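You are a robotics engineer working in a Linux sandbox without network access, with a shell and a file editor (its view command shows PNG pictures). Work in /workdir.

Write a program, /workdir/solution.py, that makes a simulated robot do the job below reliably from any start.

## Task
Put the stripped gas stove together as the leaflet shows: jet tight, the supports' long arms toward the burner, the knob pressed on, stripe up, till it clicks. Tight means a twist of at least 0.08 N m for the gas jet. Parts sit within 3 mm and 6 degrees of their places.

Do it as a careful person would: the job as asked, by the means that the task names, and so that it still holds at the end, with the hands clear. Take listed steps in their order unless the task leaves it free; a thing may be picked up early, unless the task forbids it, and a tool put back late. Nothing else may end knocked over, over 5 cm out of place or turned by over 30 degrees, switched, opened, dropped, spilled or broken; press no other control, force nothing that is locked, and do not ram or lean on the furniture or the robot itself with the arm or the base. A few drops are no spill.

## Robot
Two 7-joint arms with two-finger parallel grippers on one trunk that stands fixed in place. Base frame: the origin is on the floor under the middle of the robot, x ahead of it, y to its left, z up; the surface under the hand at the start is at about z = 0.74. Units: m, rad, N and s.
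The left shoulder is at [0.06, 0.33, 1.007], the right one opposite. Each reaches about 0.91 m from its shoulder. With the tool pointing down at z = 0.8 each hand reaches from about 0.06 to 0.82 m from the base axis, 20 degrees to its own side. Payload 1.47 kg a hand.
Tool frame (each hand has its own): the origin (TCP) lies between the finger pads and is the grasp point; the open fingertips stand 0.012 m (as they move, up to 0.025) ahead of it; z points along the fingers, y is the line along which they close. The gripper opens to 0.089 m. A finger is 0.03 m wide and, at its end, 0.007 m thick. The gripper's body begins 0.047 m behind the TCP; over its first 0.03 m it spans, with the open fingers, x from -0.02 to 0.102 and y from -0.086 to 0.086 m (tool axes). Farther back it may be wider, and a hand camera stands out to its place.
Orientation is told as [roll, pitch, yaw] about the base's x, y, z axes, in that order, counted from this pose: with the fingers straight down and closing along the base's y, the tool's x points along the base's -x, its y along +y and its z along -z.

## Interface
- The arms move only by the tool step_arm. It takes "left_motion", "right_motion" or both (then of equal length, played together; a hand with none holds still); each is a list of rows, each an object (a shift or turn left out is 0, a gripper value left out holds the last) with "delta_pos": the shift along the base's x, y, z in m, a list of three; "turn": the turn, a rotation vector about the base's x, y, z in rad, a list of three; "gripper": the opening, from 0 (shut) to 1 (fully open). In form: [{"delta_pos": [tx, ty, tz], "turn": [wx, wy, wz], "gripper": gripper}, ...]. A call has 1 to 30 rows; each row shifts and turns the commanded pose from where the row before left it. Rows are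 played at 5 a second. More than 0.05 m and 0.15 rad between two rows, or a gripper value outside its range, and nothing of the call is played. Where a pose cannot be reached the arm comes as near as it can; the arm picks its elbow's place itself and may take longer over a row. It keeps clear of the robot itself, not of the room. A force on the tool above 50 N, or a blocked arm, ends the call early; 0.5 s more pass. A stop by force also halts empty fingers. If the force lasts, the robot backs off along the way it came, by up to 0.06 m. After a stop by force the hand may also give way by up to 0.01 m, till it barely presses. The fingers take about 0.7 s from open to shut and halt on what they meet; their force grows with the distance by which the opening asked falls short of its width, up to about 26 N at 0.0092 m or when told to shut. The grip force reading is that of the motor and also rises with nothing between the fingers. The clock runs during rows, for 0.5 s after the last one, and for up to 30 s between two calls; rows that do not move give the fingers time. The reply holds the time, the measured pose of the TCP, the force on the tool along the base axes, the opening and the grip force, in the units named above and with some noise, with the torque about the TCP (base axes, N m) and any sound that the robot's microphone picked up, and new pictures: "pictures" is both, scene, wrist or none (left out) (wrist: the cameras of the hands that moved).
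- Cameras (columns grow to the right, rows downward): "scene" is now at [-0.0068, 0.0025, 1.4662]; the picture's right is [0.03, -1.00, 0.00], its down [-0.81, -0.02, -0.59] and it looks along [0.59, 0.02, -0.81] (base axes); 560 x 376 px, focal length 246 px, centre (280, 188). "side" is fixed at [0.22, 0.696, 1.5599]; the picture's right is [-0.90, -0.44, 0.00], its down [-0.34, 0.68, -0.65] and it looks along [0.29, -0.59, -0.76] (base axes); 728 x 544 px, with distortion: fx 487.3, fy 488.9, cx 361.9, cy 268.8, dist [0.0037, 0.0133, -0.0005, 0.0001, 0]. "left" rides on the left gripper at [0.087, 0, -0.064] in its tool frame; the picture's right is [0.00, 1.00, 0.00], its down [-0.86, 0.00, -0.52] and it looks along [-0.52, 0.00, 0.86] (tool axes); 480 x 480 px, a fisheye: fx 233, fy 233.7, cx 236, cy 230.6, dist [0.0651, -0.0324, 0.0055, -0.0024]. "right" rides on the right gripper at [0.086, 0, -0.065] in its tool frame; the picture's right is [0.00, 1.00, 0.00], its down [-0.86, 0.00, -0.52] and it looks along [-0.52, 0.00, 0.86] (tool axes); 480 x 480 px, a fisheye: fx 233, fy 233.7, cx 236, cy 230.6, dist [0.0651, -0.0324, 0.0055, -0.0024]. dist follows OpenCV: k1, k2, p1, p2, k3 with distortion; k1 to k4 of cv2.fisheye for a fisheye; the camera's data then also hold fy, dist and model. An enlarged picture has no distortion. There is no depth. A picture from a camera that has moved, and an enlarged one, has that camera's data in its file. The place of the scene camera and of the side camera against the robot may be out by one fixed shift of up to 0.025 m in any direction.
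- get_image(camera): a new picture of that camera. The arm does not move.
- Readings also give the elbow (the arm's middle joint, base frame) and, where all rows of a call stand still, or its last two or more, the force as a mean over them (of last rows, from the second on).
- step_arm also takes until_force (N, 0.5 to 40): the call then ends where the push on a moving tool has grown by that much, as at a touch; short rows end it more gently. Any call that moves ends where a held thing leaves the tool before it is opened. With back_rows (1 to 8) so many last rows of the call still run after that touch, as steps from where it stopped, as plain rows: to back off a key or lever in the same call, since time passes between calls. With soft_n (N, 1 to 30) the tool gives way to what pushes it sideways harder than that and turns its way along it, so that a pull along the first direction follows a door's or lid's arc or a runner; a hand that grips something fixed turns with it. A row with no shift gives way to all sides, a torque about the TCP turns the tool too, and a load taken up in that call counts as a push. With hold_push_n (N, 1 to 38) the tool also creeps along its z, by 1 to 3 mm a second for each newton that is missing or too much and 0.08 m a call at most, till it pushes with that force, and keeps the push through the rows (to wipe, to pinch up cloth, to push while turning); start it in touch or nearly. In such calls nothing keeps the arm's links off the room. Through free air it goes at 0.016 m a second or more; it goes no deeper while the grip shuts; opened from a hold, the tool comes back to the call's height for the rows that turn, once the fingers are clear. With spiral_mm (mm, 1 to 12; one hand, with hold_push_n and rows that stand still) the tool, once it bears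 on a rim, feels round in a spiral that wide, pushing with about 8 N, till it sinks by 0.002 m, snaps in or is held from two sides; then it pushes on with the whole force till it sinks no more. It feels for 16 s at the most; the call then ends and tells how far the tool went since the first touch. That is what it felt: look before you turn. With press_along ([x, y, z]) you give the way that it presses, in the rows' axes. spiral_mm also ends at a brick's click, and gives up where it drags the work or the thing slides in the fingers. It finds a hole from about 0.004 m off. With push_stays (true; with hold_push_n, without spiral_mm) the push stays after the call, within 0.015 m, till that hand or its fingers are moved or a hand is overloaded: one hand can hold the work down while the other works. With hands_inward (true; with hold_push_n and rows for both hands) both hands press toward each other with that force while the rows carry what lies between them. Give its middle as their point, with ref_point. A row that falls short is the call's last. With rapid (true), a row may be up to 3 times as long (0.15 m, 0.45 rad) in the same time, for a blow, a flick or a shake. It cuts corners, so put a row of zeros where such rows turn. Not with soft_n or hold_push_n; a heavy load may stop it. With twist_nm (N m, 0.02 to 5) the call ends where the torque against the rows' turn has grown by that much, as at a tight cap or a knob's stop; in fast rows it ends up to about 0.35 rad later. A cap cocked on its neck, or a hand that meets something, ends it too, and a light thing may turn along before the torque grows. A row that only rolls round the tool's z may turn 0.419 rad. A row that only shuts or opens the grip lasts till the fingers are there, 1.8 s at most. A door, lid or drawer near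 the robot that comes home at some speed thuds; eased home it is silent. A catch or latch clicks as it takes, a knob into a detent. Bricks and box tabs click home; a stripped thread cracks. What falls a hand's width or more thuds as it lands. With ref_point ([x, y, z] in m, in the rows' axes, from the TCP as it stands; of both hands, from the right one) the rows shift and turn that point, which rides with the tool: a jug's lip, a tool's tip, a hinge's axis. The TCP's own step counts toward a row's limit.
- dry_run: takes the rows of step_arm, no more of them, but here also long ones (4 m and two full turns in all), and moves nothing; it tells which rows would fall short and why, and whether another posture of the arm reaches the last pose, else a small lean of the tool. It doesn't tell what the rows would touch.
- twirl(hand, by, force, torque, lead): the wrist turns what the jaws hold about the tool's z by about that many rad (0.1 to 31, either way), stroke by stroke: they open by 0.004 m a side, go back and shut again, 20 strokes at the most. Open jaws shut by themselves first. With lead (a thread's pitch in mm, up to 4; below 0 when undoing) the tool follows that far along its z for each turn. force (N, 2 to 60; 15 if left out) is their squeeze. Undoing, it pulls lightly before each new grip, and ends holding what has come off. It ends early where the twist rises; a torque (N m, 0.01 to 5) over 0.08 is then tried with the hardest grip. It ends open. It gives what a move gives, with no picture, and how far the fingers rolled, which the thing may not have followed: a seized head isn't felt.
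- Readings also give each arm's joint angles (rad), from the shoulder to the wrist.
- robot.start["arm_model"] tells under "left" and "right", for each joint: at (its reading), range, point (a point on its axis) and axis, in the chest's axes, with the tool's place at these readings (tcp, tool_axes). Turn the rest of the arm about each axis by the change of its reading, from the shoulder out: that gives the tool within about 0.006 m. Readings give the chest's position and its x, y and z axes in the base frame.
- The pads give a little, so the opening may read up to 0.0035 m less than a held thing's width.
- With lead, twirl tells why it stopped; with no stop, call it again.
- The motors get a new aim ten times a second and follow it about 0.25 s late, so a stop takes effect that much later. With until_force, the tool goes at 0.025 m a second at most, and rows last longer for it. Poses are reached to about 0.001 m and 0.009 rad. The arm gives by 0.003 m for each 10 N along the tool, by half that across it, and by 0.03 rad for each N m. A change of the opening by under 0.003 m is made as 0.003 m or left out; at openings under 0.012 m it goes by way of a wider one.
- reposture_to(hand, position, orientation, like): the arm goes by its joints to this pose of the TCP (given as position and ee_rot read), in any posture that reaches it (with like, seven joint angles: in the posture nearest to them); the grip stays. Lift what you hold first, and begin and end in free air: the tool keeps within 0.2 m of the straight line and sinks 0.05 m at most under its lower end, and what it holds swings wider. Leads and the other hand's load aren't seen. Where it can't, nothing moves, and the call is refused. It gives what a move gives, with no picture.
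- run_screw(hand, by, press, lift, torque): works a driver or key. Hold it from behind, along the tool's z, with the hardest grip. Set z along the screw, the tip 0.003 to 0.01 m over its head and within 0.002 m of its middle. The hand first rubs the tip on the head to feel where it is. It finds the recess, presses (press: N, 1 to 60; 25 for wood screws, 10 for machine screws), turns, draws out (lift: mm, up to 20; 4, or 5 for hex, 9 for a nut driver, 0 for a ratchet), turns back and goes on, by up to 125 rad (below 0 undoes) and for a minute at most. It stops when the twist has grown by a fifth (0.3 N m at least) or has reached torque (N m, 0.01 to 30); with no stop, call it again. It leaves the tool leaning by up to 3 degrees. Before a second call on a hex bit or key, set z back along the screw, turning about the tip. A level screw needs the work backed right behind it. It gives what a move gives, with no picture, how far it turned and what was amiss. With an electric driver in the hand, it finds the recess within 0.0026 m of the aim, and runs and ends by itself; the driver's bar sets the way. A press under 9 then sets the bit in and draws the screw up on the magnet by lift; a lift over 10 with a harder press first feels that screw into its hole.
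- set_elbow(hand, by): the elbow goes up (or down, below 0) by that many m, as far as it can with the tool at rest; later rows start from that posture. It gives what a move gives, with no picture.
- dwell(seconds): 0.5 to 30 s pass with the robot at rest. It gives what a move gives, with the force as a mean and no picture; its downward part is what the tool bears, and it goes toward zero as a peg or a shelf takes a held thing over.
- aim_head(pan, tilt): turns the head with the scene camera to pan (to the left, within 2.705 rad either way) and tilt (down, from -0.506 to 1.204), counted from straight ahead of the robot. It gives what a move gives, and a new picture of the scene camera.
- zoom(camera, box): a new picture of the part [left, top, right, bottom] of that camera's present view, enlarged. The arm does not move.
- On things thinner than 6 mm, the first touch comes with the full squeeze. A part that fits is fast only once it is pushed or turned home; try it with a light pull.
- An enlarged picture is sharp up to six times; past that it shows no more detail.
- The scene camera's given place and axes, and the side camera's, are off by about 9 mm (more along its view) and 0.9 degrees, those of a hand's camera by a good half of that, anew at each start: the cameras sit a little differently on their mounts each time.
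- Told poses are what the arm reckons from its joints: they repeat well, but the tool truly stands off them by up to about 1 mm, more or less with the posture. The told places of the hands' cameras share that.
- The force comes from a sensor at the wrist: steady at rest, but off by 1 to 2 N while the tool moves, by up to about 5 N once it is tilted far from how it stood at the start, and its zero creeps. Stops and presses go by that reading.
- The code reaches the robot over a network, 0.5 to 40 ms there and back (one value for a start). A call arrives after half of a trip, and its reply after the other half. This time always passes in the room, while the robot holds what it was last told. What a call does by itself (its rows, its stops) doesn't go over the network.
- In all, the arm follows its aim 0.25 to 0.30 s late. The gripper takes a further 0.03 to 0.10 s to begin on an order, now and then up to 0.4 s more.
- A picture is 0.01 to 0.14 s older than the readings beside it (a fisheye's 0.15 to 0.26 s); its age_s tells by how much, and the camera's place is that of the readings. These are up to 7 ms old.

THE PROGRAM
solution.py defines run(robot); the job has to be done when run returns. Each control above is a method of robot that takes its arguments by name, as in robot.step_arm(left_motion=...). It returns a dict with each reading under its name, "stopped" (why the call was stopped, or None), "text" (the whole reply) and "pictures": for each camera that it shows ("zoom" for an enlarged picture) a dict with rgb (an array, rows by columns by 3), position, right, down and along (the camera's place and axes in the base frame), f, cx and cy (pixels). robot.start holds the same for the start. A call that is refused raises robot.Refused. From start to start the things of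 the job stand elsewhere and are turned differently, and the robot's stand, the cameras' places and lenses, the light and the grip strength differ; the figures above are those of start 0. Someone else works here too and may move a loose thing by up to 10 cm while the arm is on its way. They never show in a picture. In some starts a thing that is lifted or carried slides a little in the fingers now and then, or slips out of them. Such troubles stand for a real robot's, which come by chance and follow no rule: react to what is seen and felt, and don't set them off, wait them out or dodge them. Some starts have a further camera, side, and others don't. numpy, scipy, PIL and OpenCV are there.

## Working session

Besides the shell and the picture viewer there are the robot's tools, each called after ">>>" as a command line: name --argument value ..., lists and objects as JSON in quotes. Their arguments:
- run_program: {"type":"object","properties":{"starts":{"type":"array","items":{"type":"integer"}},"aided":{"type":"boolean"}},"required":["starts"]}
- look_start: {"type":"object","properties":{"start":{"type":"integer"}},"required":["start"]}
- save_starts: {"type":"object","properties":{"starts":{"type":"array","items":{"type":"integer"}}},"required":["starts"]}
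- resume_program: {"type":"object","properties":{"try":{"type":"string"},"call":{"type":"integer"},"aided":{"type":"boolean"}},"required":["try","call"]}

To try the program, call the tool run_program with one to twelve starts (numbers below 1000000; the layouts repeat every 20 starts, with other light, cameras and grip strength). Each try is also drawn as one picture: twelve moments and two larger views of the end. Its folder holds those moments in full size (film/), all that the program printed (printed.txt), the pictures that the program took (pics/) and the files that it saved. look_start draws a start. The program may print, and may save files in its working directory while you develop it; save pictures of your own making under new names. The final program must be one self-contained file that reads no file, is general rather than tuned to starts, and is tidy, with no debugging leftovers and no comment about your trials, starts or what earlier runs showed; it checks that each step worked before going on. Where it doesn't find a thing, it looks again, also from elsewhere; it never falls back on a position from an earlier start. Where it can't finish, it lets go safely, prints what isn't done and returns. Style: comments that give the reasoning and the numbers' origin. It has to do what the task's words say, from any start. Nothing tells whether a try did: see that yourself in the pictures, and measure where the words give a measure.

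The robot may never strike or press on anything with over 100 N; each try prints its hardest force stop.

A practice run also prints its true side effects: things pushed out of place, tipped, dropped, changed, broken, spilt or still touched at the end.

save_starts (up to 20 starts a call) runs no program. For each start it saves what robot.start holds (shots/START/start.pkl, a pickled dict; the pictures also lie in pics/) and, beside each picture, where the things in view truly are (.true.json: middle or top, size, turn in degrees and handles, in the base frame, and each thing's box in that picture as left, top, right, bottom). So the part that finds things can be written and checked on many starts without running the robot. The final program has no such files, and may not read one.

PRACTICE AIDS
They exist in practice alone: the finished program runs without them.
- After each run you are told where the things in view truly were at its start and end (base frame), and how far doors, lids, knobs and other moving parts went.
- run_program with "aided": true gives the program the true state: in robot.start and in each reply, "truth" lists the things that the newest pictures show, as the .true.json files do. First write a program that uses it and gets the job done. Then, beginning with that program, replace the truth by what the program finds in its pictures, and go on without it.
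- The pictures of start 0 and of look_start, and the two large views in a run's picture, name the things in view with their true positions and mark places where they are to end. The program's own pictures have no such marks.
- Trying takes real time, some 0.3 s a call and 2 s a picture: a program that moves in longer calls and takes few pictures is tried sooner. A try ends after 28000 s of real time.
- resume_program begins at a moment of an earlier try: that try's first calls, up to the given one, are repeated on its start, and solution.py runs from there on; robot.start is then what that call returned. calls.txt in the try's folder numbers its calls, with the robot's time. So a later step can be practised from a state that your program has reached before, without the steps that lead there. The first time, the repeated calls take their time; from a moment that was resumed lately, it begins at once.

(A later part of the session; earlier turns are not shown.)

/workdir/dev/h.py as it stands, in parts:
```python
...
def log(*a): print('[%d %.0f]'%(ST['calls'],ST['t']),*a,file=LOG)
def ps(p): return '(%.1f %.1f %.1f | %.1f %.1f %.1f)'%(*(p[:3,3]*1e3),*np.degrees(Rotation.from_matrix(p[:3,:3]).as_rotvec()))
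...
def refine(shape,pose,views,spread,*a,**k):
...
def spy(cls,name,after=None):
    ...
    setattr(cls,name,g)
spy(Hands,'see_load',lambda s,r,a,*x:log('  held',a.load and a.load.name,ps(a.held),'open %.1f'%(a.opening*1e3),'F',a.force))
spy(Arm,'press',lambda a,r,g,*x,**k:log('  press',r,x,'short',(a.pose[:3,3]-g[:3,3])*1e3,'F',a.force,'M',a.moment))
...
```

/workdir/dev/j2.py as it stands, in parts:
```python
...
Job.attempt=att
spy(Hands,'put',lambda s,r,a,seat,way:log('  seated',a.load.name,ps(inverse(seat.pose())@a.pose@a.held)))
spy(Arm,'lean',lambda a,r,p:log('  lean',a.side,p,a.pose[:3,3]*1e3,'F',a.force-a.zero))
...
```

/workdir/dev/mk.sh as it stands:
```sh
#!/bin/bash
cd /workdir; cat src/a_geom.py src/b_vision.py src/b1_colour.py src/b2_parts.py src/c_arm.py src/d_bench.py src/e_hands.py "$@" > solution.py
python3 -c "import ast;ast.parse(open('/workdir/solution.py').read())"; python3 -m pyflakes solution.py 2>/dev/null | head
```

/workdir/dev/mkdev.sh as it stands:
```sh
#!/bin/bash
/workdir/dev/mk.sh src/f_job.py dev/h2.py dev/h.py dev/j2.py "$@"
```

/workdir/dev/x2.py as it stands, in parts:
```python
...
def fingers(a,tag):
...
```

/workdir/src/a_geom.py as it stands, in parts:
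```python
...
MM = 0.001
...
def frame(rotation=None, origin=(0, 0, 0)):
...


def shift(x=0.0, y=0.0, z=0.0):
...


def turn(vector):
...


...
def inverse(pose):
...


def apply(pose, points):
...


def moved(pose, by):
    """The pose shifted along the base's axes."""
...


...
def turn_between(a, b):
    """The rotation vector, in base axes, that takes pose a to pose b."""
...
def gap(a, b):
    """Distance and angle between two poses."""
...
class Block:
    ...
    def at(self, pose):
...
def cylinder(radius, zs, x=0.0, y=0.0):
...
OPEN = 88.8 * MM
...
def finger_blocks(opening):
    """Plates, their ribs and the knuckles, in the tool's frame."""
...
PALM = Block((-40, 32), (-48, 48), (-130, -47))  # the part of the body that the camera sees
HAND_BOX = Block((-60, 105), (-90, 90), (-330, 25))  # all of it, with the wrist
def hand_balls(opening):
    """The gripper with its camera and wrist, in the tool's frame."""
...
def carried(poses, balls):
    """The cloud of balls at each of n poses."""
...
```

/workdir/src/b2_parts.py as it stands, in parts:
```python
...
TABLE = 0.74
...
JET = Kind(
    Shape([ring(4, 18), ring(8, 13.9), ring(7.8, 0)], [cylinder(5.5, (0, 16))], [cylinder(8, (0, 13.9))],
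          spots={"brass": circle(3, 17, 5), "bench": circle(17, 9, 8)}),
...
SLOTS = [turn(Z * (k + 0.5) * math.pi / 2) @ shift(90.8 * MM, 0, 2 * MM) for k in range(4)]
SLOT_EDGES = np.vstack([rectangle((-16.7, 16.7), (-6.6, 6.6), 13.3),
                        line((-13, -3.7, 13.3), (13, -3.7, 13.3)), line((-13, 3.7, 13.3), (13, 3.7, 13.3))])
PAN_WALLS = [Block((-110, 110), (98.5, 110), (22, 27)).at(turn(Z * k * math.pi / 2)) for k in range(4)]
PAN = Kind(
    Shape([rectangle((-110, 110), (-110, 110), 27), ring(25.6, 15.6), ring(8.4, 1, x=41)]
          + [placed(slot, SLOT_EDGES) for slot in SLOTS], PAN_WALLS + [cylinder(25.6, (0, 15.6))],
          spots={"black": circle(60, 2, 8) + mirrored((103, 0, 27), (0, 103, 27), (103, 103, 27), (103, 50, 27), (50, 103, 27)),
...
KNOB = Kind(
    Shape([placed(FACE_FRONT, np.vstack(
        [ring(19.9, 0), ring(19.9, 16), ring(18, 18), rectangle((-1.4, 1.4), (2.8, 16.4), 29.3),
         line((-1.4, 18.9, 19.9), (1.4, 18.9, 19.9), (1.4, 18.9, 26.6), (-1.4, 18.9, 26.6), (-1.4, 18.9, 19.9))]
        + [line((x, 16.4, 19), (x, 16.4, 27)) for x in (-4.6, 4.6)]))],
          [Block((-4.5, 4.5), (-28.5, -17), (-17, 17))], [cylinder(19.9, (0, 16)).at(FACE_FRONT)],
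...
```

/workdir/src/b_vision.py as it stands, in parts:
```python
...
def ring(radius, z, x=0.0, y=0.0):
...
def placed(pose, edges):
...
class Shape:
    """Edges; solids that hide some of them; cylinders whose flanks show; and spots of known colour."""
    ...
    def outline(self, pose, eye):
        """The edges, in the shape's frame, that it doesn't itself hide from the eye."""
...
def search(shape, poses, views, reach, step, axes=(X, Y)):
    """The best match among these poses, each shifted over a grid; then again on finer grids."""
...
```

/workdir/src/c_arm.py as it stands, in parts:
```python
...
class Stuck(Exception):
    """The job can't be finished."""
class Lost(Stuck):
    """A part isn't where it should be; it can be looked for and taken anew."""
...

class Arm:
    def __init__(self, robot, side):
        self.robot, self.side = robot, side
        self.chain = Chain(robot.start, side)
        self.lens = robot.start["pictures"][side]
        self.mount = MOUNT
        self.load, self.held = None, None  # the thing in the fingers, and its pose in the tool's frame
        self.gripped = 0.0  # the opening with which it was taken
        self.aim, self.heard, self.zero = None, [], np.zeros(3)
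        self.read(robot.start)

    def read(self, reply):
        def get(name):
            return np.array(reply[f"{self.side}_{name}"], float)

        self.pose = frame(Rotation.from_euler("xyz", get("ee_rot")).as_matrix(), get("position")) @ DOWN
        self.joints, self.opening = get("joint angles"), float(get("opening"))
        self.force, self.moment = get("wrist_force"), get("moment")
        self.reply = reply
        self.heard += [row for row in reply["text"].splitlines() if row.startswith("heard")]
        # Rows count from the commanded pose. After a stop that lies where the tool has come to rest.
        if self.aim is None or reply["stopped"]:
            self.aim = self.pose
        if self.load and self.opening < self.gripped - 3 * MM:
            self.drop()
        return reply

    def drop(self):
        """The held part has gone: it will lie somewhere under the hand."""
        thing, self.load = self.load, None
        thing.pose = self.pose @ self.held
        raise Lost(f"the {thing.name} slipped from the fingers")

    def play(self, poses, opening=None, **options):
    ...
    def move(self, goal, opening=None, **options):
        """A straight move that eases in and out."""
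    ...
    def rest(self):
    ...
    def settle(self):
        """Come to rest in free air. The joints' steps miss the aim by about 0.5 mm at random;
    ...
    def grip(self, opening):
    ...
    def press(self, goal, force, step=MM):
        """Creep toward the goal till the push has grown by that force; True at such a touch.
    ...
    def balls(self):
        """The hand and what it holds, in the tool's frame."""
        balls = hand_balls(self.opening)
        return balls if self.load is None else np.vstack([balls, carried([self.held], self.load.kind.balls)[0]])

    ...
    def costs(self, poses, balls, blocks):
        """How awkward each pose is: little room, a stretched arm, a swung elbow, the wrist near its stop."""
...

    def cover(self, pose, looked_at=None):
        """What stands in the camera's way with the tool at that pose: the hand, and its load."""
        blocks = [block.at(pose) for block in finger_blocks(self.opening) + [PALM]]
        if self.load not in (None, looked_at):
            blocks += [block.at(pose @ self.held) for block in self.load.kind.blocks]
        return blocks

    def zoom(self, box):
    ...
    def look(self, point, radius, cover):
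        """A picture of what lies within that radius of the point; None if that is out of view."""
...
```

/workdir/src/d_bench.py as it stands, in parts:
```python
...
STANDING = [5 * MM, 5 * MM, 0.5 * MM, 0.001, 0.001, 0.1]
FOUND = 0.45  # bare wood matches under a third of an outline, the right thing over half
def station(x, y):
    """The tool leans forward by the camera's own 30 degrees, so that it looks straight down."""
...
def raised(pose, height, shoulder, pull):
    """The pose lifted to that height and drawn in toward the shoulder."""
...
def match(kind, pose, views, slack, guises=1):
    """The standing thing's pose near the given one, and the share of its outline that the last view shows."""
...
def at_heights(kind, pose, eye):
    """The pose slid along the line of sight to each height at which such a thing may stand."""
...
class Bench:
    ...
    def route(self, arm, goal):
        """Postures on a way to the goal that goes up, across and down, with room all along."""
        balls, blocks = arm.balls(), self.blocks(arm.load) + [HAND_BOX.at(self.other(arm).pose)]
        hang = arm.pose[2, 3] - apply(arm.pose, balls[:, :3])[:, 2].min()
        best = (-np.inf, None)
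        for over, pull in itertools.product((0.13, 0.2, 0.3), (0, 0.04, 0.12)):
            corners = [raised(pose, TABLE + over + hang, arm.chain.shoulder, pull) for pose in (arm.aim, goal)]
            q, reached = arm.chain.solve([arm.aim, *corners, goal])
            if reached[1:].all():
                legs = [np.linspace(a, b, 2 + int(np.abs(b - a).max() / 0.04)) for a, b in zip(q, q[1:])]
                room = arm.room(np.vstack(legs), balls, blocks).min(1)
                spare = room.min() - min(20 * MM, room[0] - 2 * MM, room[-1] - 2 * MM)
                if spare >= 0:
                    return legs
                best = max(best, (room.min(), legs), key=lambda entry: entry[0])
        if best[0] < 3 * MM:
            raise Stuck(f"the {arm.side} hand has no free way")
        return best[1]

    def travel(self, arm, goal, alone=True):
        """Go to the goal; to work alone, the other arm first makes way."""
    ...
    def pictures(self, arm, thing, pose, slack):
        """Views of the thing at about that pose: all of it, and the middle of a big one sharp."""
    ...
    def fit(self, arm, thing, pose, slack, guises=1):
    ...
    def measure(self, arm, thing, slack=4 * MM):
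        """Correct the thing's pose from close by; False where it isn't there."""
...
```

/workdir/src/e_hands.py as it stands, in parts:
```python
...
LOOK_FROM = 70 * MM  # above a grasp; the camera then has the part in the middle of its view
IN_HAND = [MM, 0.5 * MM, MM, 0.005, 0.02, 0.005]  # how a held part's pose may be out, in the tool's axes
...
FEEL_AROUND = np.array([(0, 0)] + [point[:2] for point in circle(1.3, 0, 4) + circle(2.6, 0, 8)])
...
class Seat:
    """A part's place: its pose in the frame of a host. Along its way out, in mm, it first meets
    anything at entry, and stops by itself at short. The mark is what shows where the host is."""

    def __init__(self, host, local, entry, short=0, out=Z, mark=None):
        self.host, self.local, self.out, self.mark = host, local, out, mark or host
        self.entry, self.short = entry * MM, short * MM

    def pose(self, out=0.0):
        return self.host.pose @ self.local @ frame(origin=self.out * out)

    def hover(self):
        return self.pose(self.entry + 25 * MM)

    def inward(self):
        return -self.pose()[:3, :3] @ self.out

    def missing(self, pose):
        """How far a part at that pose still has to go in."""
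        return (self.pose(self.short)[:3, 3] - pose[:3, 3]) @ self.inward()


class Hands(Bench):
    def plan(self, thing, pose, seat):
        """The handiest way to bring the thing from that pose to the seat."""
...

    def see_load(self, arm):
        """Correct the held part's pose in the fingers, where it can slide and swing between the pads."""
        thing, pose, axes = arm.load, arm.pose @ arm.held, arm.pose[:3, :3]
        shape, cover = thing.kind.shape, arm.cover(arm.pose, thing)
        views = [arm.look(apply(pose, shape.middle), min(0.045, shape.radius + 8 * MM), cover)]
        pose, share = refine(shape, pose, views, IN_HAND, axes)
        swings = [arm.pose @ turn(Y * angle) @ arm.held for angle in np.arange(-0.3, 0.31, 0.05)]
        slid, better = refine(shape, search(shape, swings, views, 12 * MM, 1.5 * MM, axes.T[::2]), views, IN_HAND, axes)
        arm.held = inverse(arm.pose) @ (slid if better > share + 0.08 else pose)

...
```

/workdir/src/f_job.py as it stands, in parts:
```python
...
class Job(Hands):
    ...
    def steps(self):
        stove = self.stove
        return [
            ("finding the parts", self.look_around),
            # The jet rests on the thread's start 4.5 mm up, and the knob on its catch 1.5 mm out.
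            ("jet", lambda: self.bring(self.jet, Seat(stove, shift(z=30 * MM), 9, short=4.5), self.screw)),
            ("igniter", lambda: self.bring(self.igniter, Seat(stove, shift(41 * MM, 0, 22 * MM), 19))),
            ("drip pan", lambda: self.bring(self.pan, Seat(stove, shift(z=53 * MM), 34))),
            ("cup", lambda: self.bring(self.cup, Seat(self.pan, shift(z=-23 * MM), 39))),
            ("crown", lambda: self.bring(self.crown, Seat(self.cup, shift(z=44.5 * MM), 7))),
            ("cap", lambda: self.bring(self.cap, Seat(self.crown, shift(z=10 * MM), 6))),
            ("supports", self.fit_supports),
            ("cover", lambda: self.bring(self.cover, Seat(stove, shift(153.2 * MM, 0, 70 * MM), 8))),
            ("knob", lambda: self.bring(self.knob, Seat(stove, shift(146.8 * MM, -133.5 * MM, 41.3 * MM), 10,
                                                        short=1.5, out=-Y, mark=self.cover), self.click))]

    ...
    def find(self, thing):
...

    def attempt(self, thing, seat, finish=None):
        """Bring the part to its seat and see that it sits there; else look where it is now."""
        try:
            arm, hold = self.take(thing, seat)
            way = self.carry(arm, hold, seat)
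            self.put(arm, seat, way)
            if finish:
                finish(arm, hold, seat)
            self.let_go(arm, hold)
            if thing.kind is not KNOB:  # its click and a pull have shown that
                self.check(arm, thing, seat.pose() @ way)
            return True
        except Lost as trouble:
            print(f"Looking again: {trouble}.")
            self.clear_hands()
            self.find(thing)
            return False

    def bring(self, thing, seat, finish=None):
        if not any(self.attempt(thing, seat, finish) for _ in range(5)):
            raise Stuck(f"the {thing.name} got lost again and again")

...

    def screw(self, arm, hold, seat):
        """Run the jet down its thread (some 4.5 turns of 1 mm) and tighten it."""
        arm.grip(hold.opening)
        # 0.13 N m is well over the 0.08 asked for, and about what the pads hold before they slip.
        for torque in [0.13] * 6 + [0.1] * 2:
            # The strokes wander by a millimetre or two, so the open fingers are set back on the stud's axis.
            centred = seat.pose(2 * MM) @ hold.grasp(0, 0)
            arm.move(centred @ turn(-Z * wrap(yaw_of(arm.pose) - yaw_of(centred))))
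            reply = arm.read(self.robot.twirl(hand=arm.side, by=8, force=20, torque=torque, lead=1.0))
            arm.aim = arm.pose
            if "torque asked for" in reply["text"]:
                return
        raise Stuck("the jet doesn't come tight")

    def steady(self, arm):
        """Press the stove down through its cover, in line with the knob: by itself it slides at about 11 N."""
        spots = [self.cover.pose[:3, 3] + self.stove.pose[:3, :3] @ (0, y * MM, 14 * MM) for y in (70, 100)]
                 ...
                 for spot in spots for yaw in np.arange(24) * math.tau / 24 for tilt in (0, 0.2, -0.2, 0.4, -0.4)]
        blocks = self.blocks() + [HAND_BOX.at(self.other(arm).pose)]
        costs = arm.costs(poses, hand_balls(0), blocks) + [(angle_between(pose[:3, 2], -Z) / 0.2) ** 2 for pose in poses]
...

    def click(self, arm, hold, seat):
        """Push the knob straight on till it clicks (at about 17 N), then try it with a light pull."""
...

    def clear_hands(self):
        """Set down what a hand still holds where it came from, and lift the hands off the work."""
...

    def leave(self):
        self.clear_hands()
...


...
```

View /workdir/view/m.png

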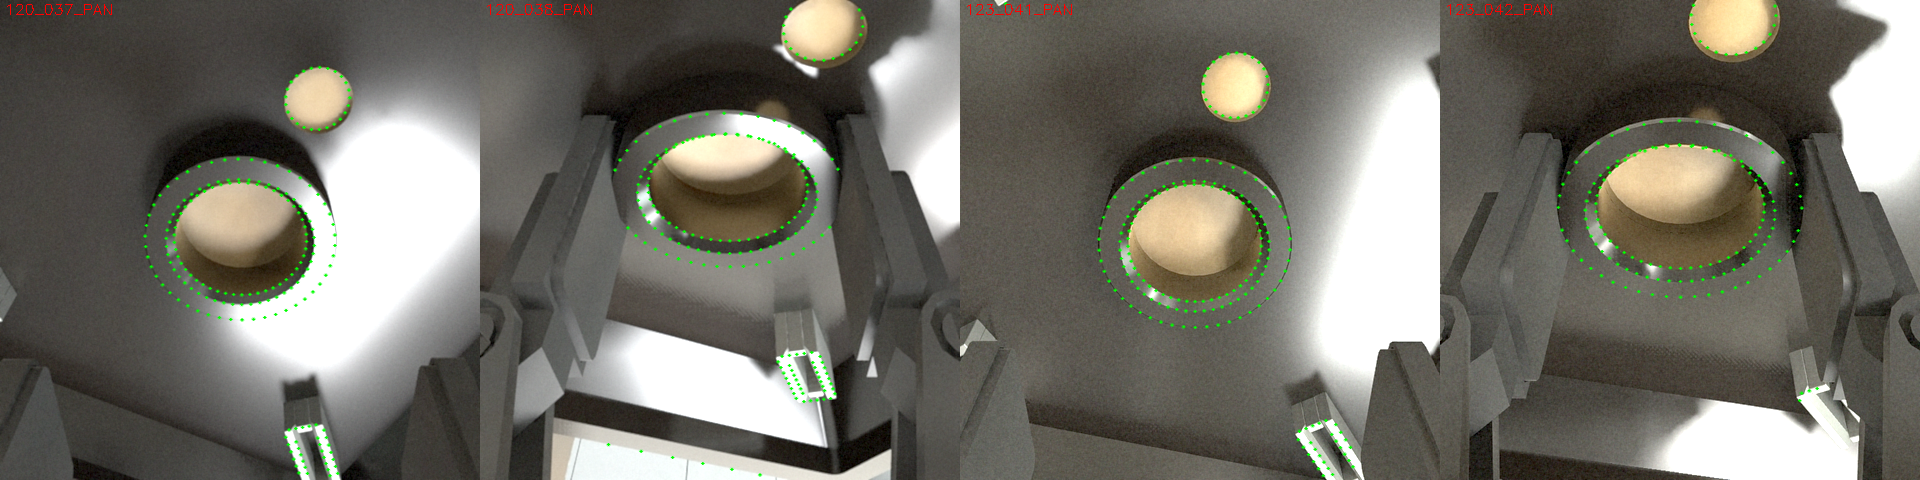

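```bash
cd /workdir; cp -r src src_v1; python3 - <<'EOF'
import re
def sub(f,a,b,n=1):
    s=open(f).read(); assert s.count(a)>=1,(f,a); 
    assert n==0 or s.count(a)==n,(f,a,s.count(a)); open(f,'w').write(s.replace(a,b))
f='src/b2_parts.py'
sub(f,"Shape([ring(4, 18), ring(8, 13.9), ring(7.8, 0)], [cylinder(5.5, (0, 16))], [cylinder(8, (0, 13.9))],",
      "Shape([ring(4, 18), ring(8, 13.9), ring(8, 1)], [cylinder(4, (0, 18)), cylinder(6, (0, 16))], [cylinder(8, (1, 13.9))],")
sub(f,"""ring(25.6, 15.6), ring(8.4, 1, x=41)]
          + [placed(slot, SLOT_EDGES) for slot in SLOTS], PAN_WALLS + [cylinder(25.6, (0, 15.6))],""",
"""ring(25.6, 15.6), ring(20, 15.6), ring(18, 13.5), ring(8.4, 0.6, x=41)]
          + [placed(slot, SLOT_EDGES) for slot in SLOTS], PAN_WALLS + [cylinder(25.6, (0, 13))],""")
f='src/c_arm.py'
sub(f,"""        self.load, self.held = None, None  # the thing in the fingers, and its pose in the tool's frame
        self.gripped = 0.0  # the opening with which it was taken
""","""        self.load = None
""")
sub(f,"""class Arm:
""",'''class Load:
    """A part in the fingers."""

    def __init__(self, thing, hold, pose, width):
        self.thing, self.hold, self.width = thing, hold, width
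        self.pose = pose  # in the tool's frame
        self.origin = thing.pose  # where it was taken from
        self.bias, self.share = np.eye(4), 0.0  # how the camera saw it before it could slide

    def blocks(self, tool):
        return [block.at(tool @ self.pose) for block in self.thing.kind.blocks]


class Arm:
''')
sub(f,"""        if self.load and self.opening < self.gripped - 3 * MM:
            self.drop()
        return reply

    def drop(self):
        \"\"\"The held part has gone: it will lie somewhere under the hand.\"\"\"
        thing, self.load = self.load, None
        thing.pose = self.pose @ self.held
        raise Lost(f"the {thing.name} slipped from the fingers")
""","""        if self.load and (self.opening < self.load.width - 3 * MM or "left the tool" in reply["text"]):
            raise Lost(f"the {self.unload().name} slipped from the fingers")
        return reply

    def unload(self):
        \"\"\"The held part is the bench's again; it is taken to be where the hand has it.\"\"\"
        load, self.load = self.load, None
        load.thing.pose = self.pose @ load.pose
        return load.thing
""")
sub(f,"carried([self.held], self.load.kind.balls)","carried([self.load.pose], self.load.thing.kind.balls)")
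sub(f,'''    def cover(self, pose, looked_at=None):
        """What stands in the camera's way with the tool at that pose: the hand, and its load."""
        blocks = [block.at(pose) for block in finger_blocks(self.opening) + [PALM]]
        if self.load not in (None, looked_at):
            blocks += [block.at(pose @ self.held) for block in self.load.kind.blocks]
        return blocks
''','''    def cover(self, pose, with_load=True):
        """What stands in the camera's way with the tool at that pose: the hand, and its load."""
        blocks = [block.at(pose) for block in finger_blocks(self.opening) + [PALM]]
        return blocks + self.load.blocks(pose) if self.load and with_load else blocks
''')
f='src/d_bench.py'
sub(f,"self.blocks(arm.load) + [HAND_BOX","self.blocks() + [HAND_BOX")
s=open('src/e_hands.py').read()
s=s[:s.index("    def see_load(self, arm):")]
s=s.replace('''    anything at entry, and stops by itself at short. The mark is what shows where the host is."""

    def __init__(self, host, local, entry, short=0, out=Z, mark=None):
        self.host, self.local, self.out, self.mark = host, local, out, mark or host
''','''    anything at entry, and stops by itself at short. The mark is what shows where the host is;
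    a blind seat is one whose part hides that from the camera."""

    def __init__(self, host, local, entry, short=0, out=Z, mark=None, blind=False):
        self.host, self.local, self.out, self.mark, self.blind = host, local, out, mark or host, blind
''')
s+='''    def sight(self, arm, seat, tool):
        """Measure where the seat is, from about that pose of the tool."""
        vantage = self.vantage(arm, tool, seat.mark)
        if vantage is not None:
            self.travel(arm, vantage)
            if not self.measure(arm, seat.mark, 8 * MM):
                raise Lost(f"the {seat.mark.name} has moved")

    def load_in_view(self, arm):
        """The held part's pose in the tool's frame as the camera has it, and the share of its outline."""
        load, axes = arm.load, arm.pose[:3, :3]
        shape, pose = load.thing.kind.shape, arm.pose @ load.pose
        views = [arm.look(apply(pose, shape.middle), min(0.045, shape.radius + 8 * MM), arm.cover(arm.pose, False))]
        pose, share = refine(shape, pose, views, IN_HAND, axes)
        if share < load.share - 0.1:  # it may have slid or swung between the pads
            swings = [arm.pose @ turn(Y * angle) @ load.pose for angle in np.arange(-0.3, 0.31, 0.05)]
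            slid = search(shape, swings, views, 12 * MM, 1.5 * MM, axes.T[::2])
            pose, share = max((pose, share), refine(shape, slid, views, IN_HAND, axes), key=lambda fit: fit[1])
        return inverse(arm.pose) @ pose, share

    def take(self, thing, arm, hold, grasp):
        arm.grip(hold.opening)
        self.travel(arm, moved(thing.pose @ grasp, Z * LOOK_FROM))
        views = self.pictures(arm, thing, thing.pose, 8 * MM)
        poses = [thing.pose] if thing.pose[2, 3] > TABLE + 0.04 else at_heights(thing.kind, thing.pose, views[0].eye)
        pose, share = max((match(thing.kind, pose, views, 8 * MM) for pose in poses), key=lambda fit: fit[1])
        if share < FOUND:
            raise Lost(f"the {thing.name} has moved")
        thing.pose = pose
        arm.move(moved(pose @ grasp, Z * (LOOK_FROM - 30 * MM)))
        if arm.press(pose @ grasp, 6, 4 * MM):
            raise Lost(f"the fingers met something on their way down to the {thing.name}")
        arm.settle()
        # With a second look from down here its height shows as well.
        close = self.pictures(arm, thing, pose, 4 * MM)
        thing.pose, _ = refine(thing.kind.shape, pose, views + close, STANDING)
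        if refine(thing.kind.shape, thing.pose, close, STANDING)[1] < 0.8 * FOUND:
            raise Lost(f"the {thing.name} has moved")
        arm.grip(0)
        arm.rest()
        if not -4 * MM < arm.opening - hold.width < 2 * MM:  # the pads give by up to 3.5 mm
            raise Lost(f"the fingers didn't close on the {thing.name}")
        # The fingers have centred it and, unless it is round there, squared it up.
        pose = inverse(arm.pose) @ thing.pose
        pose[1, 3] = inverse(grasp)[1, 3]
        if len(hold.yaws) == 2:
            pose = turn(turn_between(pose, inverse(grasp)) * [1, 0, 1]) @ pose
        arm.load = load = Load(thing, hold, pose, arm.opening)
        thing.pose, thing.fitted = None, False
        # One view tells depth from height poorly, so later looks only count by how they differ from this one.
        seen, load.share = self.load_in_view(arm)
        load.bias = inverse(seen) @ load.pose
        arm.move(moved(arm.aim, Z * LOOK_FROM))

    def carry(self, arm, seat):
        """Bring the held part before its seat, looking at both on the way. Returns the turn
        about its axis with which it goes in."""
        load = arm.load
        count = load.thing.kind.ways or 24
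        turns = [turn(Z * math.tau * k / count) for k in range(count)]
        goals = [stop @ t @ inverse(load.pose) for stop in (seat.pose(), seat.hover()) for t in turns]
        way = turns[arm.costs(goals, hand_balls(load.hold.opening), self.blocks()).reshape(2, -1).sum(0).argmin()]
        if not seat.blind:
            self.sight(arm, seat, seat.hover() @ way @ inverse(load.pose))
        self.travel(arm, seat.hover() @ way @ inverse(load.pose))
        load.pose = self.load_in_view(arm)[0] @ load.bias
        return way

    def put(self, arm, seat, way):
        """Lower the held part into its seat. Where it catches on a rim, feel for the way in."""
        across = np.array([X, np.cross(seat.out, X)]) * MM
        for offset in FEEL_AROUND:
            def tool(out):
                return seat.pose(out) @ frame(origin=offset @ across) @ way @ inverse(arm.load.pose)

            arm.move(tool(seat.entry + 3 * MM))
            arm.settle()
            for force in (4, 7):  # the firmer push lets a chamfer lead it in
                arm.press(tool(-5 * MM), force)
                if seat.missing(arm.pose @ arm.load.pose) < 2.2 * MM:
                    return
            arm.move(moved(arm.aim, -seat.inward() * 3 * MM))
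        raise Lost(f"the {arm.load.thing.name} doesn't go in")

    def let_go(self, arm):
        opening = arm.load.hold.opening
        arm.unload()
        arm.grip(opening)
        arm.move(moved(arm.aim, Z * LOOK_FROM))
        arm.settle()

    def check(self, arm, thing, seat, way):
        """See that the part sits at its place, within the 3 mm and 6 degrees allowed less what the camera may err."""
        def sits():
            distance, angle = gap(thing.pose, seat.pose() @ way)
            return share > FOUND and distance < 2.2 * MM and (thing.kind.ways == 0 or angle < 0.07)

        thing.pose, share = self.fit(arm, thing, seat.pose() @ way, 4 * MM)
        if not sits():
            self.sight(arm, seat, arm.aim)  # the stove may have been nudged along with it
        if not sits():
            raise Lost(f"the {thing.name} doesn't sit in its place")
        thing.fitted = True
'''
open('src/e_hands.py','w').write(s)
f='src/f_job.py'
sub(f,"Seat(stove, shift(z=30 * MM), 9, short=4.5)","Seat(stove, shift(z=30 * MM), 9, short=3.8)")
sub(f,"thread's start 4.5 mm up","thread's start about 4 mm up")
sub(f,"shift(z=53 * MM), 34))","shift(z=53 * MM), 34, blind=True))")
s=open(f).read()
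a=s.index("    def attempt("); b=s.index("    def bring(")
s=s[:a]+'''    def see_stove(self):
        """Look whether the stove still stands where it did, and else where it has been pushed."""
        top = self.pan if self.pan.fitted else self.stove
        x, y = top.pose[:2, 3]
        arm = self.arms["left" if y > 0 else "right"]
        self.travel(arm, station(np.clip(x - 0.1, 0.3, 0.6), y))
        if not (self.measure(arm, top, 8 * MM) or self.measure(arm, top, 0.11)):
            raise Stuck("the stove isn't to be found")

    def attempt(self, thing, seat, finish=None):
        """Bring the part to its seat and see that it sits there; else look where it is now."""
        _, arm, hold, grasp = self.plan(thing, thing.pose, seat)
        if arm is None:
            raise Stuck(f"no hand can bring the {thing.name} to its place")
        try:
            if seat.blind:
                self.sight(arm, seat, seat.hover() @ grasp)
            self.take(thing, arm, hold, grasp)
            way = self.carry(arm, seat)
            self.put(arm, seat, way)
            if finish:
                finish(arm, seat)
            self.let_go(arm)
            if thing.kind is not KNOB:  # its click and a pull have shown that
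                self.check(arm, thing, seat, way)
            return True
        except Lost as trouble:
            print(f"Looking again: {trouble}.")
            self.clear_hands()
            self.see_stove()
            self.find(thing)
            return False

'''+s[b:]
s=s.replace('''    def screw(self, arm, hold, seat):
        """Run the jet down its thread (some 4.5 turns of 1 mm) and tighten it."""
        arm.grip(hold.opening)
''','''    def screw(self, arm, seat):
        """Run the jet down its thread (some 4 turns of 1 mm) and tighten it."""
        hold = arm.load.hold
        arm.load.width = 0.0  # the fingers open between strokes
        arm.grip(hold.opening)
''').replace("def click(self, arm, hold, seat)","def click(self, arm, seat)")
a=s.index("    def clear_hands("); b=s.index("    def leave(")
s=s[:a]+'''    def put_back(self, arm):
        """Set the held part down where it came from."""
        arm.move(moved(arm.aim, Z * 0.05))
        self.travel(arm, moved(arm.load.origin @ inverse(arm.load.pose), Z * 0.03))
        arm.press(moved(arm.aim, -Z * 0.04), 4, 2 * MM)
        self.let_go(arm)

    def clear_hands(self):
        """Empty the hands and lift them off the work."""
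        for arm in self.arms.values():
            try:
                arm.rest()
                arm.aim = arm.pose
                if arm.load:
                    self.put_back(arm)
            except Lost as trouble:
                if arm.load:
                    raise
                print(f"On the way back {trouble}.")
            arm.grip(min(OPEN, arm.opening + 12 * MM))
            arm.move(raised(arm.aim, TABLE + 0.17, arm.chain.shoulder, 0))
            arm.grip(OPEN)

'''+s[b:]
open(f,'w').write(s)
sub('dev/h.py',"spy(Hands,'see_load',lambda s,r,a,*x:log('  held',a.load and a.load.name,ps(a.held),'open %.1f'%(a.opening*1e3),'F',a.force))",
"""def _rel(a,r):
    d=r[0]@a.load.bias; c=apply(d,a.load.thing.kind.shape.middle)-apply(a.load.pose,a.load.thing.kind.shape.middle)
    return '%s rot %s'%(c*1e3,np.degrees(turn_between(a.load.pose,d)))
spy(Hands,'load_in_view',lambda s,r,a,*x:log('  held' if a.load.share else '  bias',a.load.thing.name,'%.2f'%r[1],_rel(a,r),'at',a.load.pose[:3,3]*1e3,'open %.1f'%(a.opening*1e3)))""")
sub('dev/j2.py',"a.load.name,ps(inverse(seat.pose())@a.pose@a.held)","a.load.thing.name,ps(inverse(seat.pose())@a.pose@a.load.pose)")
EOF
dev/mkdev.sh
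```

```text
(no output)
```

>>> run_program --starts '[124,125,126,127,128,129,140,141]' --aided true

```text
start 124: the program ran to its end; ended at 860 s after 627 calls; force stops 0; side effects: none; picture: runs/022_start124/film.png
truly, at the start (base frame, m): stripped gas stove middle [0.581, 0.136, 0.779], turned -175.0 degrees; spark igniter middle [0.521, 0.363, 0.78], turned -94.0 degrees; drip pan middle [0.727, 0.45, 0.754], turned -109.0 degrees; burner cup middle [0.631, -0.351, 0.766], turned 173.0 degrees; burner crown middle [0.53, 0.498, 0.756], turned -94.0 degrees; burner cap middle [0.606, -0.257, 0.748], turned -37.0 degrees; canister bay cover middle [0.602, -0.088, 0.753], turned -90.0 degrees; pan support middle [0.735, -0.201, 0.775], turned -111.0 degrees; pan support middle [0.773, -0.215, 0.775], turned -111.0 degrees; pan support middle [0.81, -0.229, 0.775], turned -111.0 degrees; pan support middle [0.848, -0.243, 0.775], turned -111.0 degrees; gas jet middle [0.524, 0.413, 0.757], turned -94.0 degrees; gas knob middle [0.474, -0.197, 0.768], turned -72.0 degrees; knob rest middle [0.479, -0.195, 0.746], turned -72.0 degrees; burner parts board middle [0.526, 0.438, 0.753], turned -94.0 degrees
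truly, at the end (base frame, m): stripped gas stove middle [0.581, 0.136, 0.779], turned -175.0 degrees; spark igniter middle [0.561, 0.128, 0.794], turned -133.0 degrees; drip pan middle [0.604, 0.132, 0.807], turned -175.0 degrees; burner cup middle [0.603, 0.133, 0.795], turned 179.0 degrees; burner crown middle [0.603, 0.133, 0.823], turned 179.0 degrees; burner cap middle [0.604, 0.133, 0.833], turned -45.0 degrees; canister bay cover middle [0.602, -0.088, 0.753], turned -90.0 degrees; pan support middle [0.54, 0.186, 0.823], turned 140.0 degrees; pan support middle [0.464, 0.084, 0.771], turned 134.0 degrees; pan support middle [0.838, -0.244, 0.768], turned -114.0 degrees; pan support middle [0.882, -0.257, 0.746], turned -99.0 degrees; gas jet middle [0.603, 0.132, 0.779], turned -44.0 degrees; gas knob middle [0.474, -0.197, 0.768], turned -72.0 degrees; burner parts board middle [0.526, 0.438, 0.753], turned -94.0 degrees; upper baking plate middle [0.52, -0.657, 0.766], turned -90.0 degrees
Looking again: the support slipped from the fingers.
Looking again: the support doesn't go in.
Looking again: the right hand didn't get there: None.
Stopped: the right hand didn't get there: None. Not done: supports, cover, knob.

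start 125: the program ran to its end; ended at 1047 s after 750 calls; force stops 0; side effects: ws knob is still touched; picture: runs/022_start125/film.png
truly, at the start (base frame, m): stripped gas stove middle [0.481, 0.19, 0.779], turned -90.0 degrees; spark igniter middle [0.321, 0.421, 0.78], turned -88.0 degrees; drip pan middle [0.537, 0.507, 0.754], turned -10.0 degrees; burner cup middle [0.678, 0.066, 0.766], turned 93.0 degrees; burner crown middle [0.316, 0.556, 0.756], turned -88.0 degrees; burner cap middle [0.325, -0.023, 0.748], turned 88.0 degrees; canister bay cover middle [0.517, -0.048, 0.753], turned -94.0 degrees; pan support middle [0.566, -0.155, 0.775], turned -106.0 degrees; pan support middle [0.604, -0.167, 0.775], turned -106.0 degrees; pan support middle [0.642, -0.178, 0.775], turned -106.0 degrees; pan support middle [0.681, -0.189, 0.775], turned -106.0 degrees; gas jet middle [0.319, 0.471, 0.757], turned -88.0 degrees; gas knob middle [0.438, -0.153, 0.768], turned -76.0 degrees; knob rest middle [0.443, -0.152, 0.746], turned -76.0 degrees; burner parts board middle [0.318, 0.496, 0.753], turned -88.0 degrees; support rack middle [0.621, -0.179, 0.751], turned -106.0 degrees
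truly, at the end (base frame, m): stripped gas stove middle [0.48, 0.19, 0.779], turned -90.0 degrees; spark igniter middle [0.485, 0.17, 0.794], turned -118.0 degrees; drip pan middle [0.484, 0.213, 0.807], turned -90.0 degrees; burner cup middle [0.485, 0.212, 0.795], turned 123.0 degrees; burner crown middle [0.485, 0.212, 0.823], turned -150.0 degrees; burner cap middle [0.485, 0.212, 0.833], turned 136.0 degrees; canister bay cover middle [0.487, 0.057, 0.823], turned -90.0 degrees; pan support middle [0.425, 0.272, 0.823], turned 135.0 degrees; pan support middle [0.425, 0.154, 0.823], turned -135.0 degrees; pan support middle [0.544, 0.153, 0.823], turned -45.0 degrees; pan support middle [0.543, 0.272, 0.823], turned 45.0 degrees; gas jet middle [0.486, 0.211, 0.779], turned -117.0 degrees; gas knob middle [0.102, -0.011, 0.16], turned -85.0 degrees; burner parts board middle [0.318, 0.496, 0.753], turned -88.0 degrees; upper baking plate middle [0.37, -0.607, 0.766], turned -90.0 degrees; heat cover middle [0.542, -0.45, 0.751], turned -90.0 degrees
Looking again: the support doesn't go in.
Looking again: the knob slipped from the fingers.
Stopped: the knob isn't to be found. Not done: knob.

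start 126: the program ran to its end; ended at 1205 s after 926 calls; force stops 0; side effects: none; picture: runs/022_start126/film.png
truly, at the start (base frame, m): stripped gas stove middle [0.531, 0.24, 0.779], turned -90.0 degrees; spark igniter middle [0.363, 0.484, 0.78], turned -92.0 degrees; drip pan middle [0.579, 0.555, 0.754], turned -80.0 degrees; burner cup middle [0.735, -0.042, 0.766], turned 1.0 degrees; burner crown middle [0.368, 0.619, 0.756], turned -92.0 degrees; burner cap middle [0.452, -0.252, 0.748], turned 130.0 degrees; canister bay cover middle [0.542, 0.005, 0.753], turned -90.0 degrees; pan support middle [0.606, -0.165, 0.775], turned -83.0 degrees; pan support middle [0.646, -0.16, 0.775], turned -83.0 degrees; pan support middle [0.686, -0.156, 0.775], turned -83.0 degrees; pan support middle [0.726, -0.151, 0.775], turned -83.0 degrees; gas jet middle [0.365, 0.534, 0.757], turned -92.0 degrees; gas knob middle [0.416, -0.086, 0.768], turned -98.0 degrees; knob rest middle [0.421, -0.087, 0.746], turned -98.0 degrees; support rack middle [0.667, -0.165, 0.751], turned -83.0 degrees; heat cover middle [0.592, -0.4, 0.751], turned -90.0 degrees
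truly, at the end (base frame, m): stripped gas stove middle [0.514, 0.226, 0.779], turned -90.0 degrees; spark igniter middle [0.52, 0.206, 0.794], turned -150.0 degrees; drip pan middle [0.519, 0.247, 0.807], turned -90.0 degrees; burner cup middle [0.52, 0.246, 0.795], turned 3.0 degrees; burner crown middle [0.52, 0.247, 0.823], turned -147.0 degrees; burner cap middle [0.521, 0.246, 0.833], turned 157.0 degrees; canister bay cover middle [0.521, 0.1, 0.828], turned -91.0 degrees; pan support middle [0.455, 0.307, 0.828], turned 134.0 degrees; pan support middle [0.577, 0.308, 0.824], turned 45.0 degrees; pan support middle [0.46, 0.187, 0.823], turned -135.0 degrees; pan support middle [0.578, 0.186, 0.824], turned -45.0 degrees; gas jet middle [0.52, 0.247, 0.779], turned -133.0 degrees; gas knob middle [0.414, -0.086, 0.768], turned -98.0 degrees; burner parts board middle [0.366, 0.559, 0.753], turned -92.0 degrees; upper baking plate middle [0.42, -0.557, 0.766], turned -90.0 degrees; heat cover middle [0.592, -0.4, 0.751], turned -90.0 degrees
Looking again: the drip pan slipped from the fingers.
Looking again: the cap slipped from the fingers.
Looking again: the cover has moved.
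Looking again: the cover slipped from the fingers.
Looking again: the cover doesn't go in.
Looking again: the cover doesn't go in.
Stopped: no hand reaches the stove to steady it. Not done: knob.

start 127: the program ran to its end; ended at 738 s after 537 calls; force stops 0; side effects: none; picture: runs/022_start127/film.png
truly, at the start (base frame, m): stripped gas stove middle [0.481, 0.19, 0.779], turned -90.0 degrees; spark igniter middle [0.334, 0.415, 0.78], turned -90.0 degrees; drip pan middle [0.527, 0.496, 0.754], turned -88.0 degrees; burner cup middle [0.354, -0.287, 0.766], turned 6.0 degrees; burner crown middle [0.334, 0.55, 0.756], turned -90.0 degrees; burner cap middle [0.454, -0.229, 0.748], turned -163.0 degrees; canister bay cover middle [0.699, -0.061, 0.753], turned -90.0 degrees; pan support middle [0.533, -0.192, 0.775], turned -86.0 degrees; pan support middle [0.573, -0.189, 0.775], turned -86.0 degrees; pan support middle [0.613, -0.186, 0.775], turned -86.0 degrees; pan support middle [0.653, -0.183, 0.775], turned -86.0 degrees; gas jet middle [0.334, 0.465, 0.757], turned -90.0 degrees; gas knob middle [0.347, -0.158, 0.768], turned -108.0 degrees; heat cover middle [0.542, -0.45, 0.751], turned -90.0 degrees; support rack middle [0.594, -0.195, 0.751], turned -86.0 degrees; upper baking plate middle [0.37, -0.607, 0.766], turned -90.0 degrees
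truly, at the end (base frame, m): stripped gas stove middle [0.463, 0.185, 0.779], turned -92.0 degrees; spark igniter middle [0.468, 0.165, 0.794], turned -135.0 degrees; drip pan middle [0.468, 0.206, 0.807], turned -92.0 degrees; burner cup middle [0.47, 0.206, 0.795], turned 53.0 degrees; burner crown middle [0.469, 0.207, 0.823], turned -158.0 degrees; burner cap middle [0.47, 0.207, 0.833], turned -117.0 degrees; canister bay cover middle [0.463, 0.054, 0.823], turned -92.0 degrees; pan support middle [0.407, 0.269, 0.826], turned 132.0 degrees; pan support middle [0.529, 0.265, 0.824], turned 43.0 degrees; pan support middle [0.407, 0.149, 0.823], turned -137.0 degrees; pan support middle [0.525, 0.144, 0.823], turned -47.0 degrees; gas jet middle [0.47, 0.206, 0.779], turned -76.0 degrees; gas knob middle [0.346, -0.157, 0.768], turned -108.0 degrees; burner parts board middle [0.334, 0.49, 0.753], turned -90.0 degrees; upper baking plate middle [0.37, -0.607, 0.766], turned -90.0 degrees; heat cover middle [0.542, -0.45, 0.751], turned -90.0 degrees
Stopped: no hand reaches the stove to steady it. Not done: knob.

start 128: the program ran to its end; ended at 1228 s after 929 calls; force stops 0; side effects: none; picture: runs/022_start128/film.png
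truly, at the start (base frame, m): stripped gas stove middle [0.481, 0.14, 0.779], turned -90.0 degrees; spark igniter middle [0.333, 0.395, 0.78], turned -88.0 degrees; drip pan middle [0.551, 0.458, 0.754], turned -86.0 degrees; burner cup middle [0.497, -0.333, 0.766], turned -23.0 degrees; burner crown middle [0.329, 0.53, 0.756], turned -88.0 degrees; burner cap middle [0.378, -0.311, 0.748], turned 163.0 degrees; canister bay cover middle [0.521, -0.107, 0.753], turned -90.0 degrees; pan support middle [0.524, -0.204, 0.775], turned -99.0 degrees; pan support middle [0.564, -0.21, 0.775], turned -99.0 degrees; pan support middle [0.603, -0.217, 0.775], turned -99.0 degrees; pan support middle [0.643, -0.223, 0.775], turned -99.0 degrees; gas jet middle [0.331, 0.445, 0.757], turned -88.0 degrees; gas knob middle [0.309, -0.116, 0.768], turned -86.0 degrees; support rack middle [0.583, -0.22, 0.751], turned -99.0 degrees; heat cover middle [0.542, -0.5, 0.751], turned -90.0 degrees; knob rest middle [0.314, -0.116, 0.746], turned -86.0 degrees
truly, at the end (base frame, m): stripped gas stove middle [0.48, 0.141, 0.779], turned -90.0 degrees; spark igniter middle [0.486, 0.121, 0.794], turned -133.0 degrees; drip pan middle [0.484, 0.162, 0.807], turned -90.0 degrees; burner cup middle [0.486, 0.163, 0.795], turned 25.0 degrees; burner crown middle [0.487, 0.162, 0.823], turned -160.0 degrees; burner cap middle [0.487, 0.162, 0.833], turned -152.0 degrees; canister bay cover middle [0.521, -0.107, 0.753], turned -90.0 degrees; pan support middle [0.425, 0.222, 0.823], turned 135.0 degrees; pan support middle [0.495, -0.173, 0.742], turned -172.0 degrees; pan support middle [0.425, 0.104, 0.823], turned -136.0 degrees; pan support middle [0.544, 0.222, 0.823],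 turned 45.0 degrees; gas jet middle [0.486, 0.162, 0.779], turned -116.0 degrees; gas knob middle [0.309, -0.116, 0.768], turned -86.0 degrees; burner parts board middle [0.331, 0.47, 0.753], turned -88.0 degrees; upper baking plate middle [0.37, -0.657, 0.766], turned -90.0 degrees; heat cover middle [0.542, -0.5, 0.751], turned -90.0 degrees
Looking again: the support doesn't go in.
Looking again: the support doesn't go in.
Looking again: the support slipped from the fingers.
Looking again: the support doesn't go in.
Looking again: the support slipped from the fingers.
Stopped: 1 of them are missing. Not done: supports, cover, knob.

start 129: the program ran to its end; ended at 1542 s after 1171 calls; force stops 1, the hardest at 50 N; side effects: none; picture: runs/022_start129/film.png
truly, at the start (base frame, m): stripped gas stove middle [0.581, 0.19, 0.779], turned -90.0 degrees; spark igniter middle [0.418, 0.434, 0.78], turned -88.0 degrees; drip pan middle [0.624, 0.499, 0.754], turned 91.0 degrees; burner cup middle [0.422, -0.309, 0.766], turned -159.0 degrees; burner crown middle [0.412, 0.569, 0.756], turned -88.0 degrees; burner cap middle [0.479, -0.201, 0.748], turned 129.0 degrees; canister bay cover middle [0.658, -0.039, 0.753], turned -88.0 degrees; pan support middle [0.632, -0.163, 0.775], turned -98.0 degrees; pan support middle [0.671, -0.168, 0.775], turned -98.0 degrees; pan support middle [0.711, -0.174, 0.775], turned -98.0 degrees; pan support middle [0.751, -0.179, 0.775], turned -98.0 degrees; gas jet middle [0.416, 0.484, 0.757], turned -88.0 degrees; gas knob middle [0.42, -0.062, 0.768], turned -82.0 degrees; knob rest middle [0.426, -0.062, 0.746], turned -82.0 degrees; support rack middle [0.69, -0.178, 0.751], turned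 -98.0 degrees; heat cover middle [0.642, -0.45, 0.751], turned -90.0 degrees
truly, at the end (base frame, m): stripped gas stove middle [0.581, 0.19, 0.779], turned -90.0 degrees; spark igniter middle [0.587, 0.17, 0.794], turned -148.0 degrees; drip pan middle [0.585, 0.21, 0.807], turned -90.0 degrees; burner cup middle [0.587, 0.211, 0.795], turned -162.0 degrees; burner crown middle [0.588, 0.211, 0.823], turned -135.0 degrees; burner cap middle [0.588, 0.211, 0.833], turned 172.0 degrees; canister bay cover middle [0.658, -0.039, 0.753], turned -88.0 degrees; pan support middle [0.676, -0.148, 0.766], turned -97.0 degrees; pan support middle [0.667, -0.212, 0.774], turned -99.0 degrees; pan support middle [0.734, -0.178, 0.777], turned -103.0 degrees; pan support middle [0.755, -0.181, 0.778], turned -98.0 degrees; gas jet middle [0.587, 0.211, 0.779], turned -118.0 degrees; gas knob middle [0.42, -0.062, 0.768], turned -82.0 degrees; burner parts board middle [0.415, 0.509, 0.753], turned -88.0 degrees; upper baking plate middle [0.47, -0.607, 0.766], turned -90.0 degrees
Looking again: the support doesn't go in.
Looking again: the right hand didn't get there: stopped in row 2 (right hand): the force on the tool passed its limit at 50 N (the readings are from after the stop); the commanded pose is now the measured one.
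Looking again: the support doesn't go in.
Looking again: the support doesn't go in.
Looking again: the fingers met something on their way down to the support.
Looking again: the fingers met something on their way down to the support.
Looking again: the fingers met something on their way down to the support.
Looking again: the fingers met something on their way down to the support.
Looking again: the fingers met something on their way down to the support.
Looking again: the fingers met something on their way down to the support.
Stopped: 4 of them are missing. Not done: supports, cover, knob.

start 140: the program ran to its end; ended at 784 s after 573 calls; force stops 0; side effects: none; picture: runs/022_start140/film.png
truly, at the start (base frame, m): stripped gas stove middle [0.498, 0.086, 0.779], turned -174.0 degrees; spark igniter middle [0.364, 0.331, 0.78], turned -95.0 degrees; drip pan middle [0.605, 0.433, 0.754], turned -88.0 degrees; burner cup middle [0.735, -0.249, 0.766], turned 24.0 degrees; burner crown middle [0.375, 0.466, 0.756], turned -95.0 degrees; burner cap middle [0.566, -0.394, 0.748], turned -78.0 degrees; canister bay cover middle [0.543, -0.129, 0.753], turned -90.0 degrees; pan support middle [0.463, -0.253, 0.775], turned -82.0 degrees; pan support middle [0.503, -0.248, 0.775], turned -82.0 degrees; pan support middle [0.542, -0.242, 0.775], turned -82.0 degrees; pan support middle [0.582, -0.237, 0.775], turned -82.0 degrees; gas jet middle [0.368, 0.381, 0.757], turned -95.0 degrees; gas knob middle [0.387, -0.246, 0.768], turned -70.0 degrees; knob rest middle [0.393, -0.244, 0.746], turned -70.0 degrees; support rack middle [0.523, -0.252, 0.751], turned -82.0 degrees; burner parts board middle [0.37, 0.406, 0.753], turned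 -95.0 degrees
truly, at the end (base frame, m): stripped gas stove middle [0.496, 0.089, 0.779], turned -175.0 degrees; spark igniter middle [0.477, 0.082, 0.794], turned -119.0 degrees; drip pan middle [0.518, 0.086, 0.807], turned -176.0 degrees; burner cup middle [0.518, 0.085, 0.795], turned 10.0 degrees; burner crown middle [0.518, 0.085, 0.823], turned -93.0 degrees; burner cap middle [0.518, 0.085, 0.833], turned -38.0 degrees; canister bay cover middle [0.364, 0.074, 0.823], turned 5.0 degrees; pan support middle [0.454, 0.141, 0.823], turned 140.0 degrees; pan support middle [0.464, 0.022, 0.823], turned -130.0 degrees; pan support middle [0.582, 0.031, 0.823], turned -41.0 degrees; pan support middle [0.573, 0.15, 0.823], turned 49.0 degrees; gas jet middle [0.518, 0.085, 0.779], turned -44.0 degrees; gas knob middle [0.359, 0.221, 0.781], turned -175.0 degrees; burner parts board middle [0.37, 0.406, 0.753], turned -95.0 degrees; upper baking plate middle [0.42, -0.707, 0.766], turned -90.0 degrees; knob rest middle [0.393, -0.244, 0.746], turned -70.0 degrees
Looking again: the cap has moved.
The stove is together.

start 141: the program ran to its end; ended at 856 s after 634 calls; force stops 0; side effects: none; picture: runs/022_start141/film.png
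truly, at the start (base frame, m): stripped gas stove middle [0.481, 0.19, 0.779], turned -90.0 degrees; spark igniter middle [0.316, 0.452, 0.78], turned -87.0 degrees; drip pan middle [0.503, 0.507, 0.754], turned -90.0 degrees; burner cup middle [0.586, -0.317, 0.766], turned -8.0 degrees; burner crown middle [0.309, 0.587, 0.756], turned -87.0 degrees; burner cap middle [0.364, -0.251, 0.748], turned 148.0 degrees; canister bay cover middle [0.492, -0.045, 0.753], turned -90.0 degrees; pan support middle [0.561, -0.13, 0.775], turned -124.0 degrees; pan support middle [0.595, -0.153, 0.775], turned -124.0 degrees; pan support middle [0.628, -0.175, 0.775], turned -124.0 degrees; pan support middle [0.661, -0.197, 0.775], turned -124.0 degrees; gas jet middle [0.314, 0.502, 0.757], turned -87.0 degrees; gas knob middle [0.304, -0.147, 0.768], turned -87.0 degrees; knob rest middle [0.31, -0.146, 0.746], turned -87.0 degrees; support rack middle [0.607, -0.17, 0.751], turned -124.0 degrees; leaflet middle [0.748, 0.236, 0.873], turned -93.0 degrees
truly, at the end (base frame, m): stripped gas stove middle [0.479, 0.19, 0.779], turned -90.0 degrees; spark igniter middle [0.485, 0.171, 0.794], turned -149.0 degrees; drip pan middle [0.484, 0.212, 0.807], turned -90.0 degrees; burner cup middle [0.485, 0.211, 0.795], turned 44.0 degrees; burner crown middle [0.485, 0.211, 0.823], turned -150.0 degrees; burner cap middle [0.485, 0.211, 0.833], turned -172.0 degrees; canister bay cover middle [0.484, 0.057, 0.823], turned -90.0 degrees; pan support middle [0.425, 0.272, 0.823], turned 135.0 degrees; pan support middle [0.544, 0.153, 0.823], turned -46.0 degrees; pan support middle [0.425, 0.154, 0.823], turned -135.0 degrees; pan support middle [0.544, 0.272, 0.823], turned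 45.0 degrees; gas jet middle [0.485, 0.211, 0.779], turned -70.0 degrees; gas knob middle [0.337, 0.064, 0.781], turned -90.0 degrees; burner parts board middle [0.312, 0.527, 0.753], turned -87.0 degrees; upper baking plate middle [0.37, -0.607, 0.766], turned -90.0 degrees; heat cover middle [0.542, -0.45, 0.751], turned -90.0 degrees
Looking again: the fingers met something on their way down to the drip pan.
The stove is together.
```

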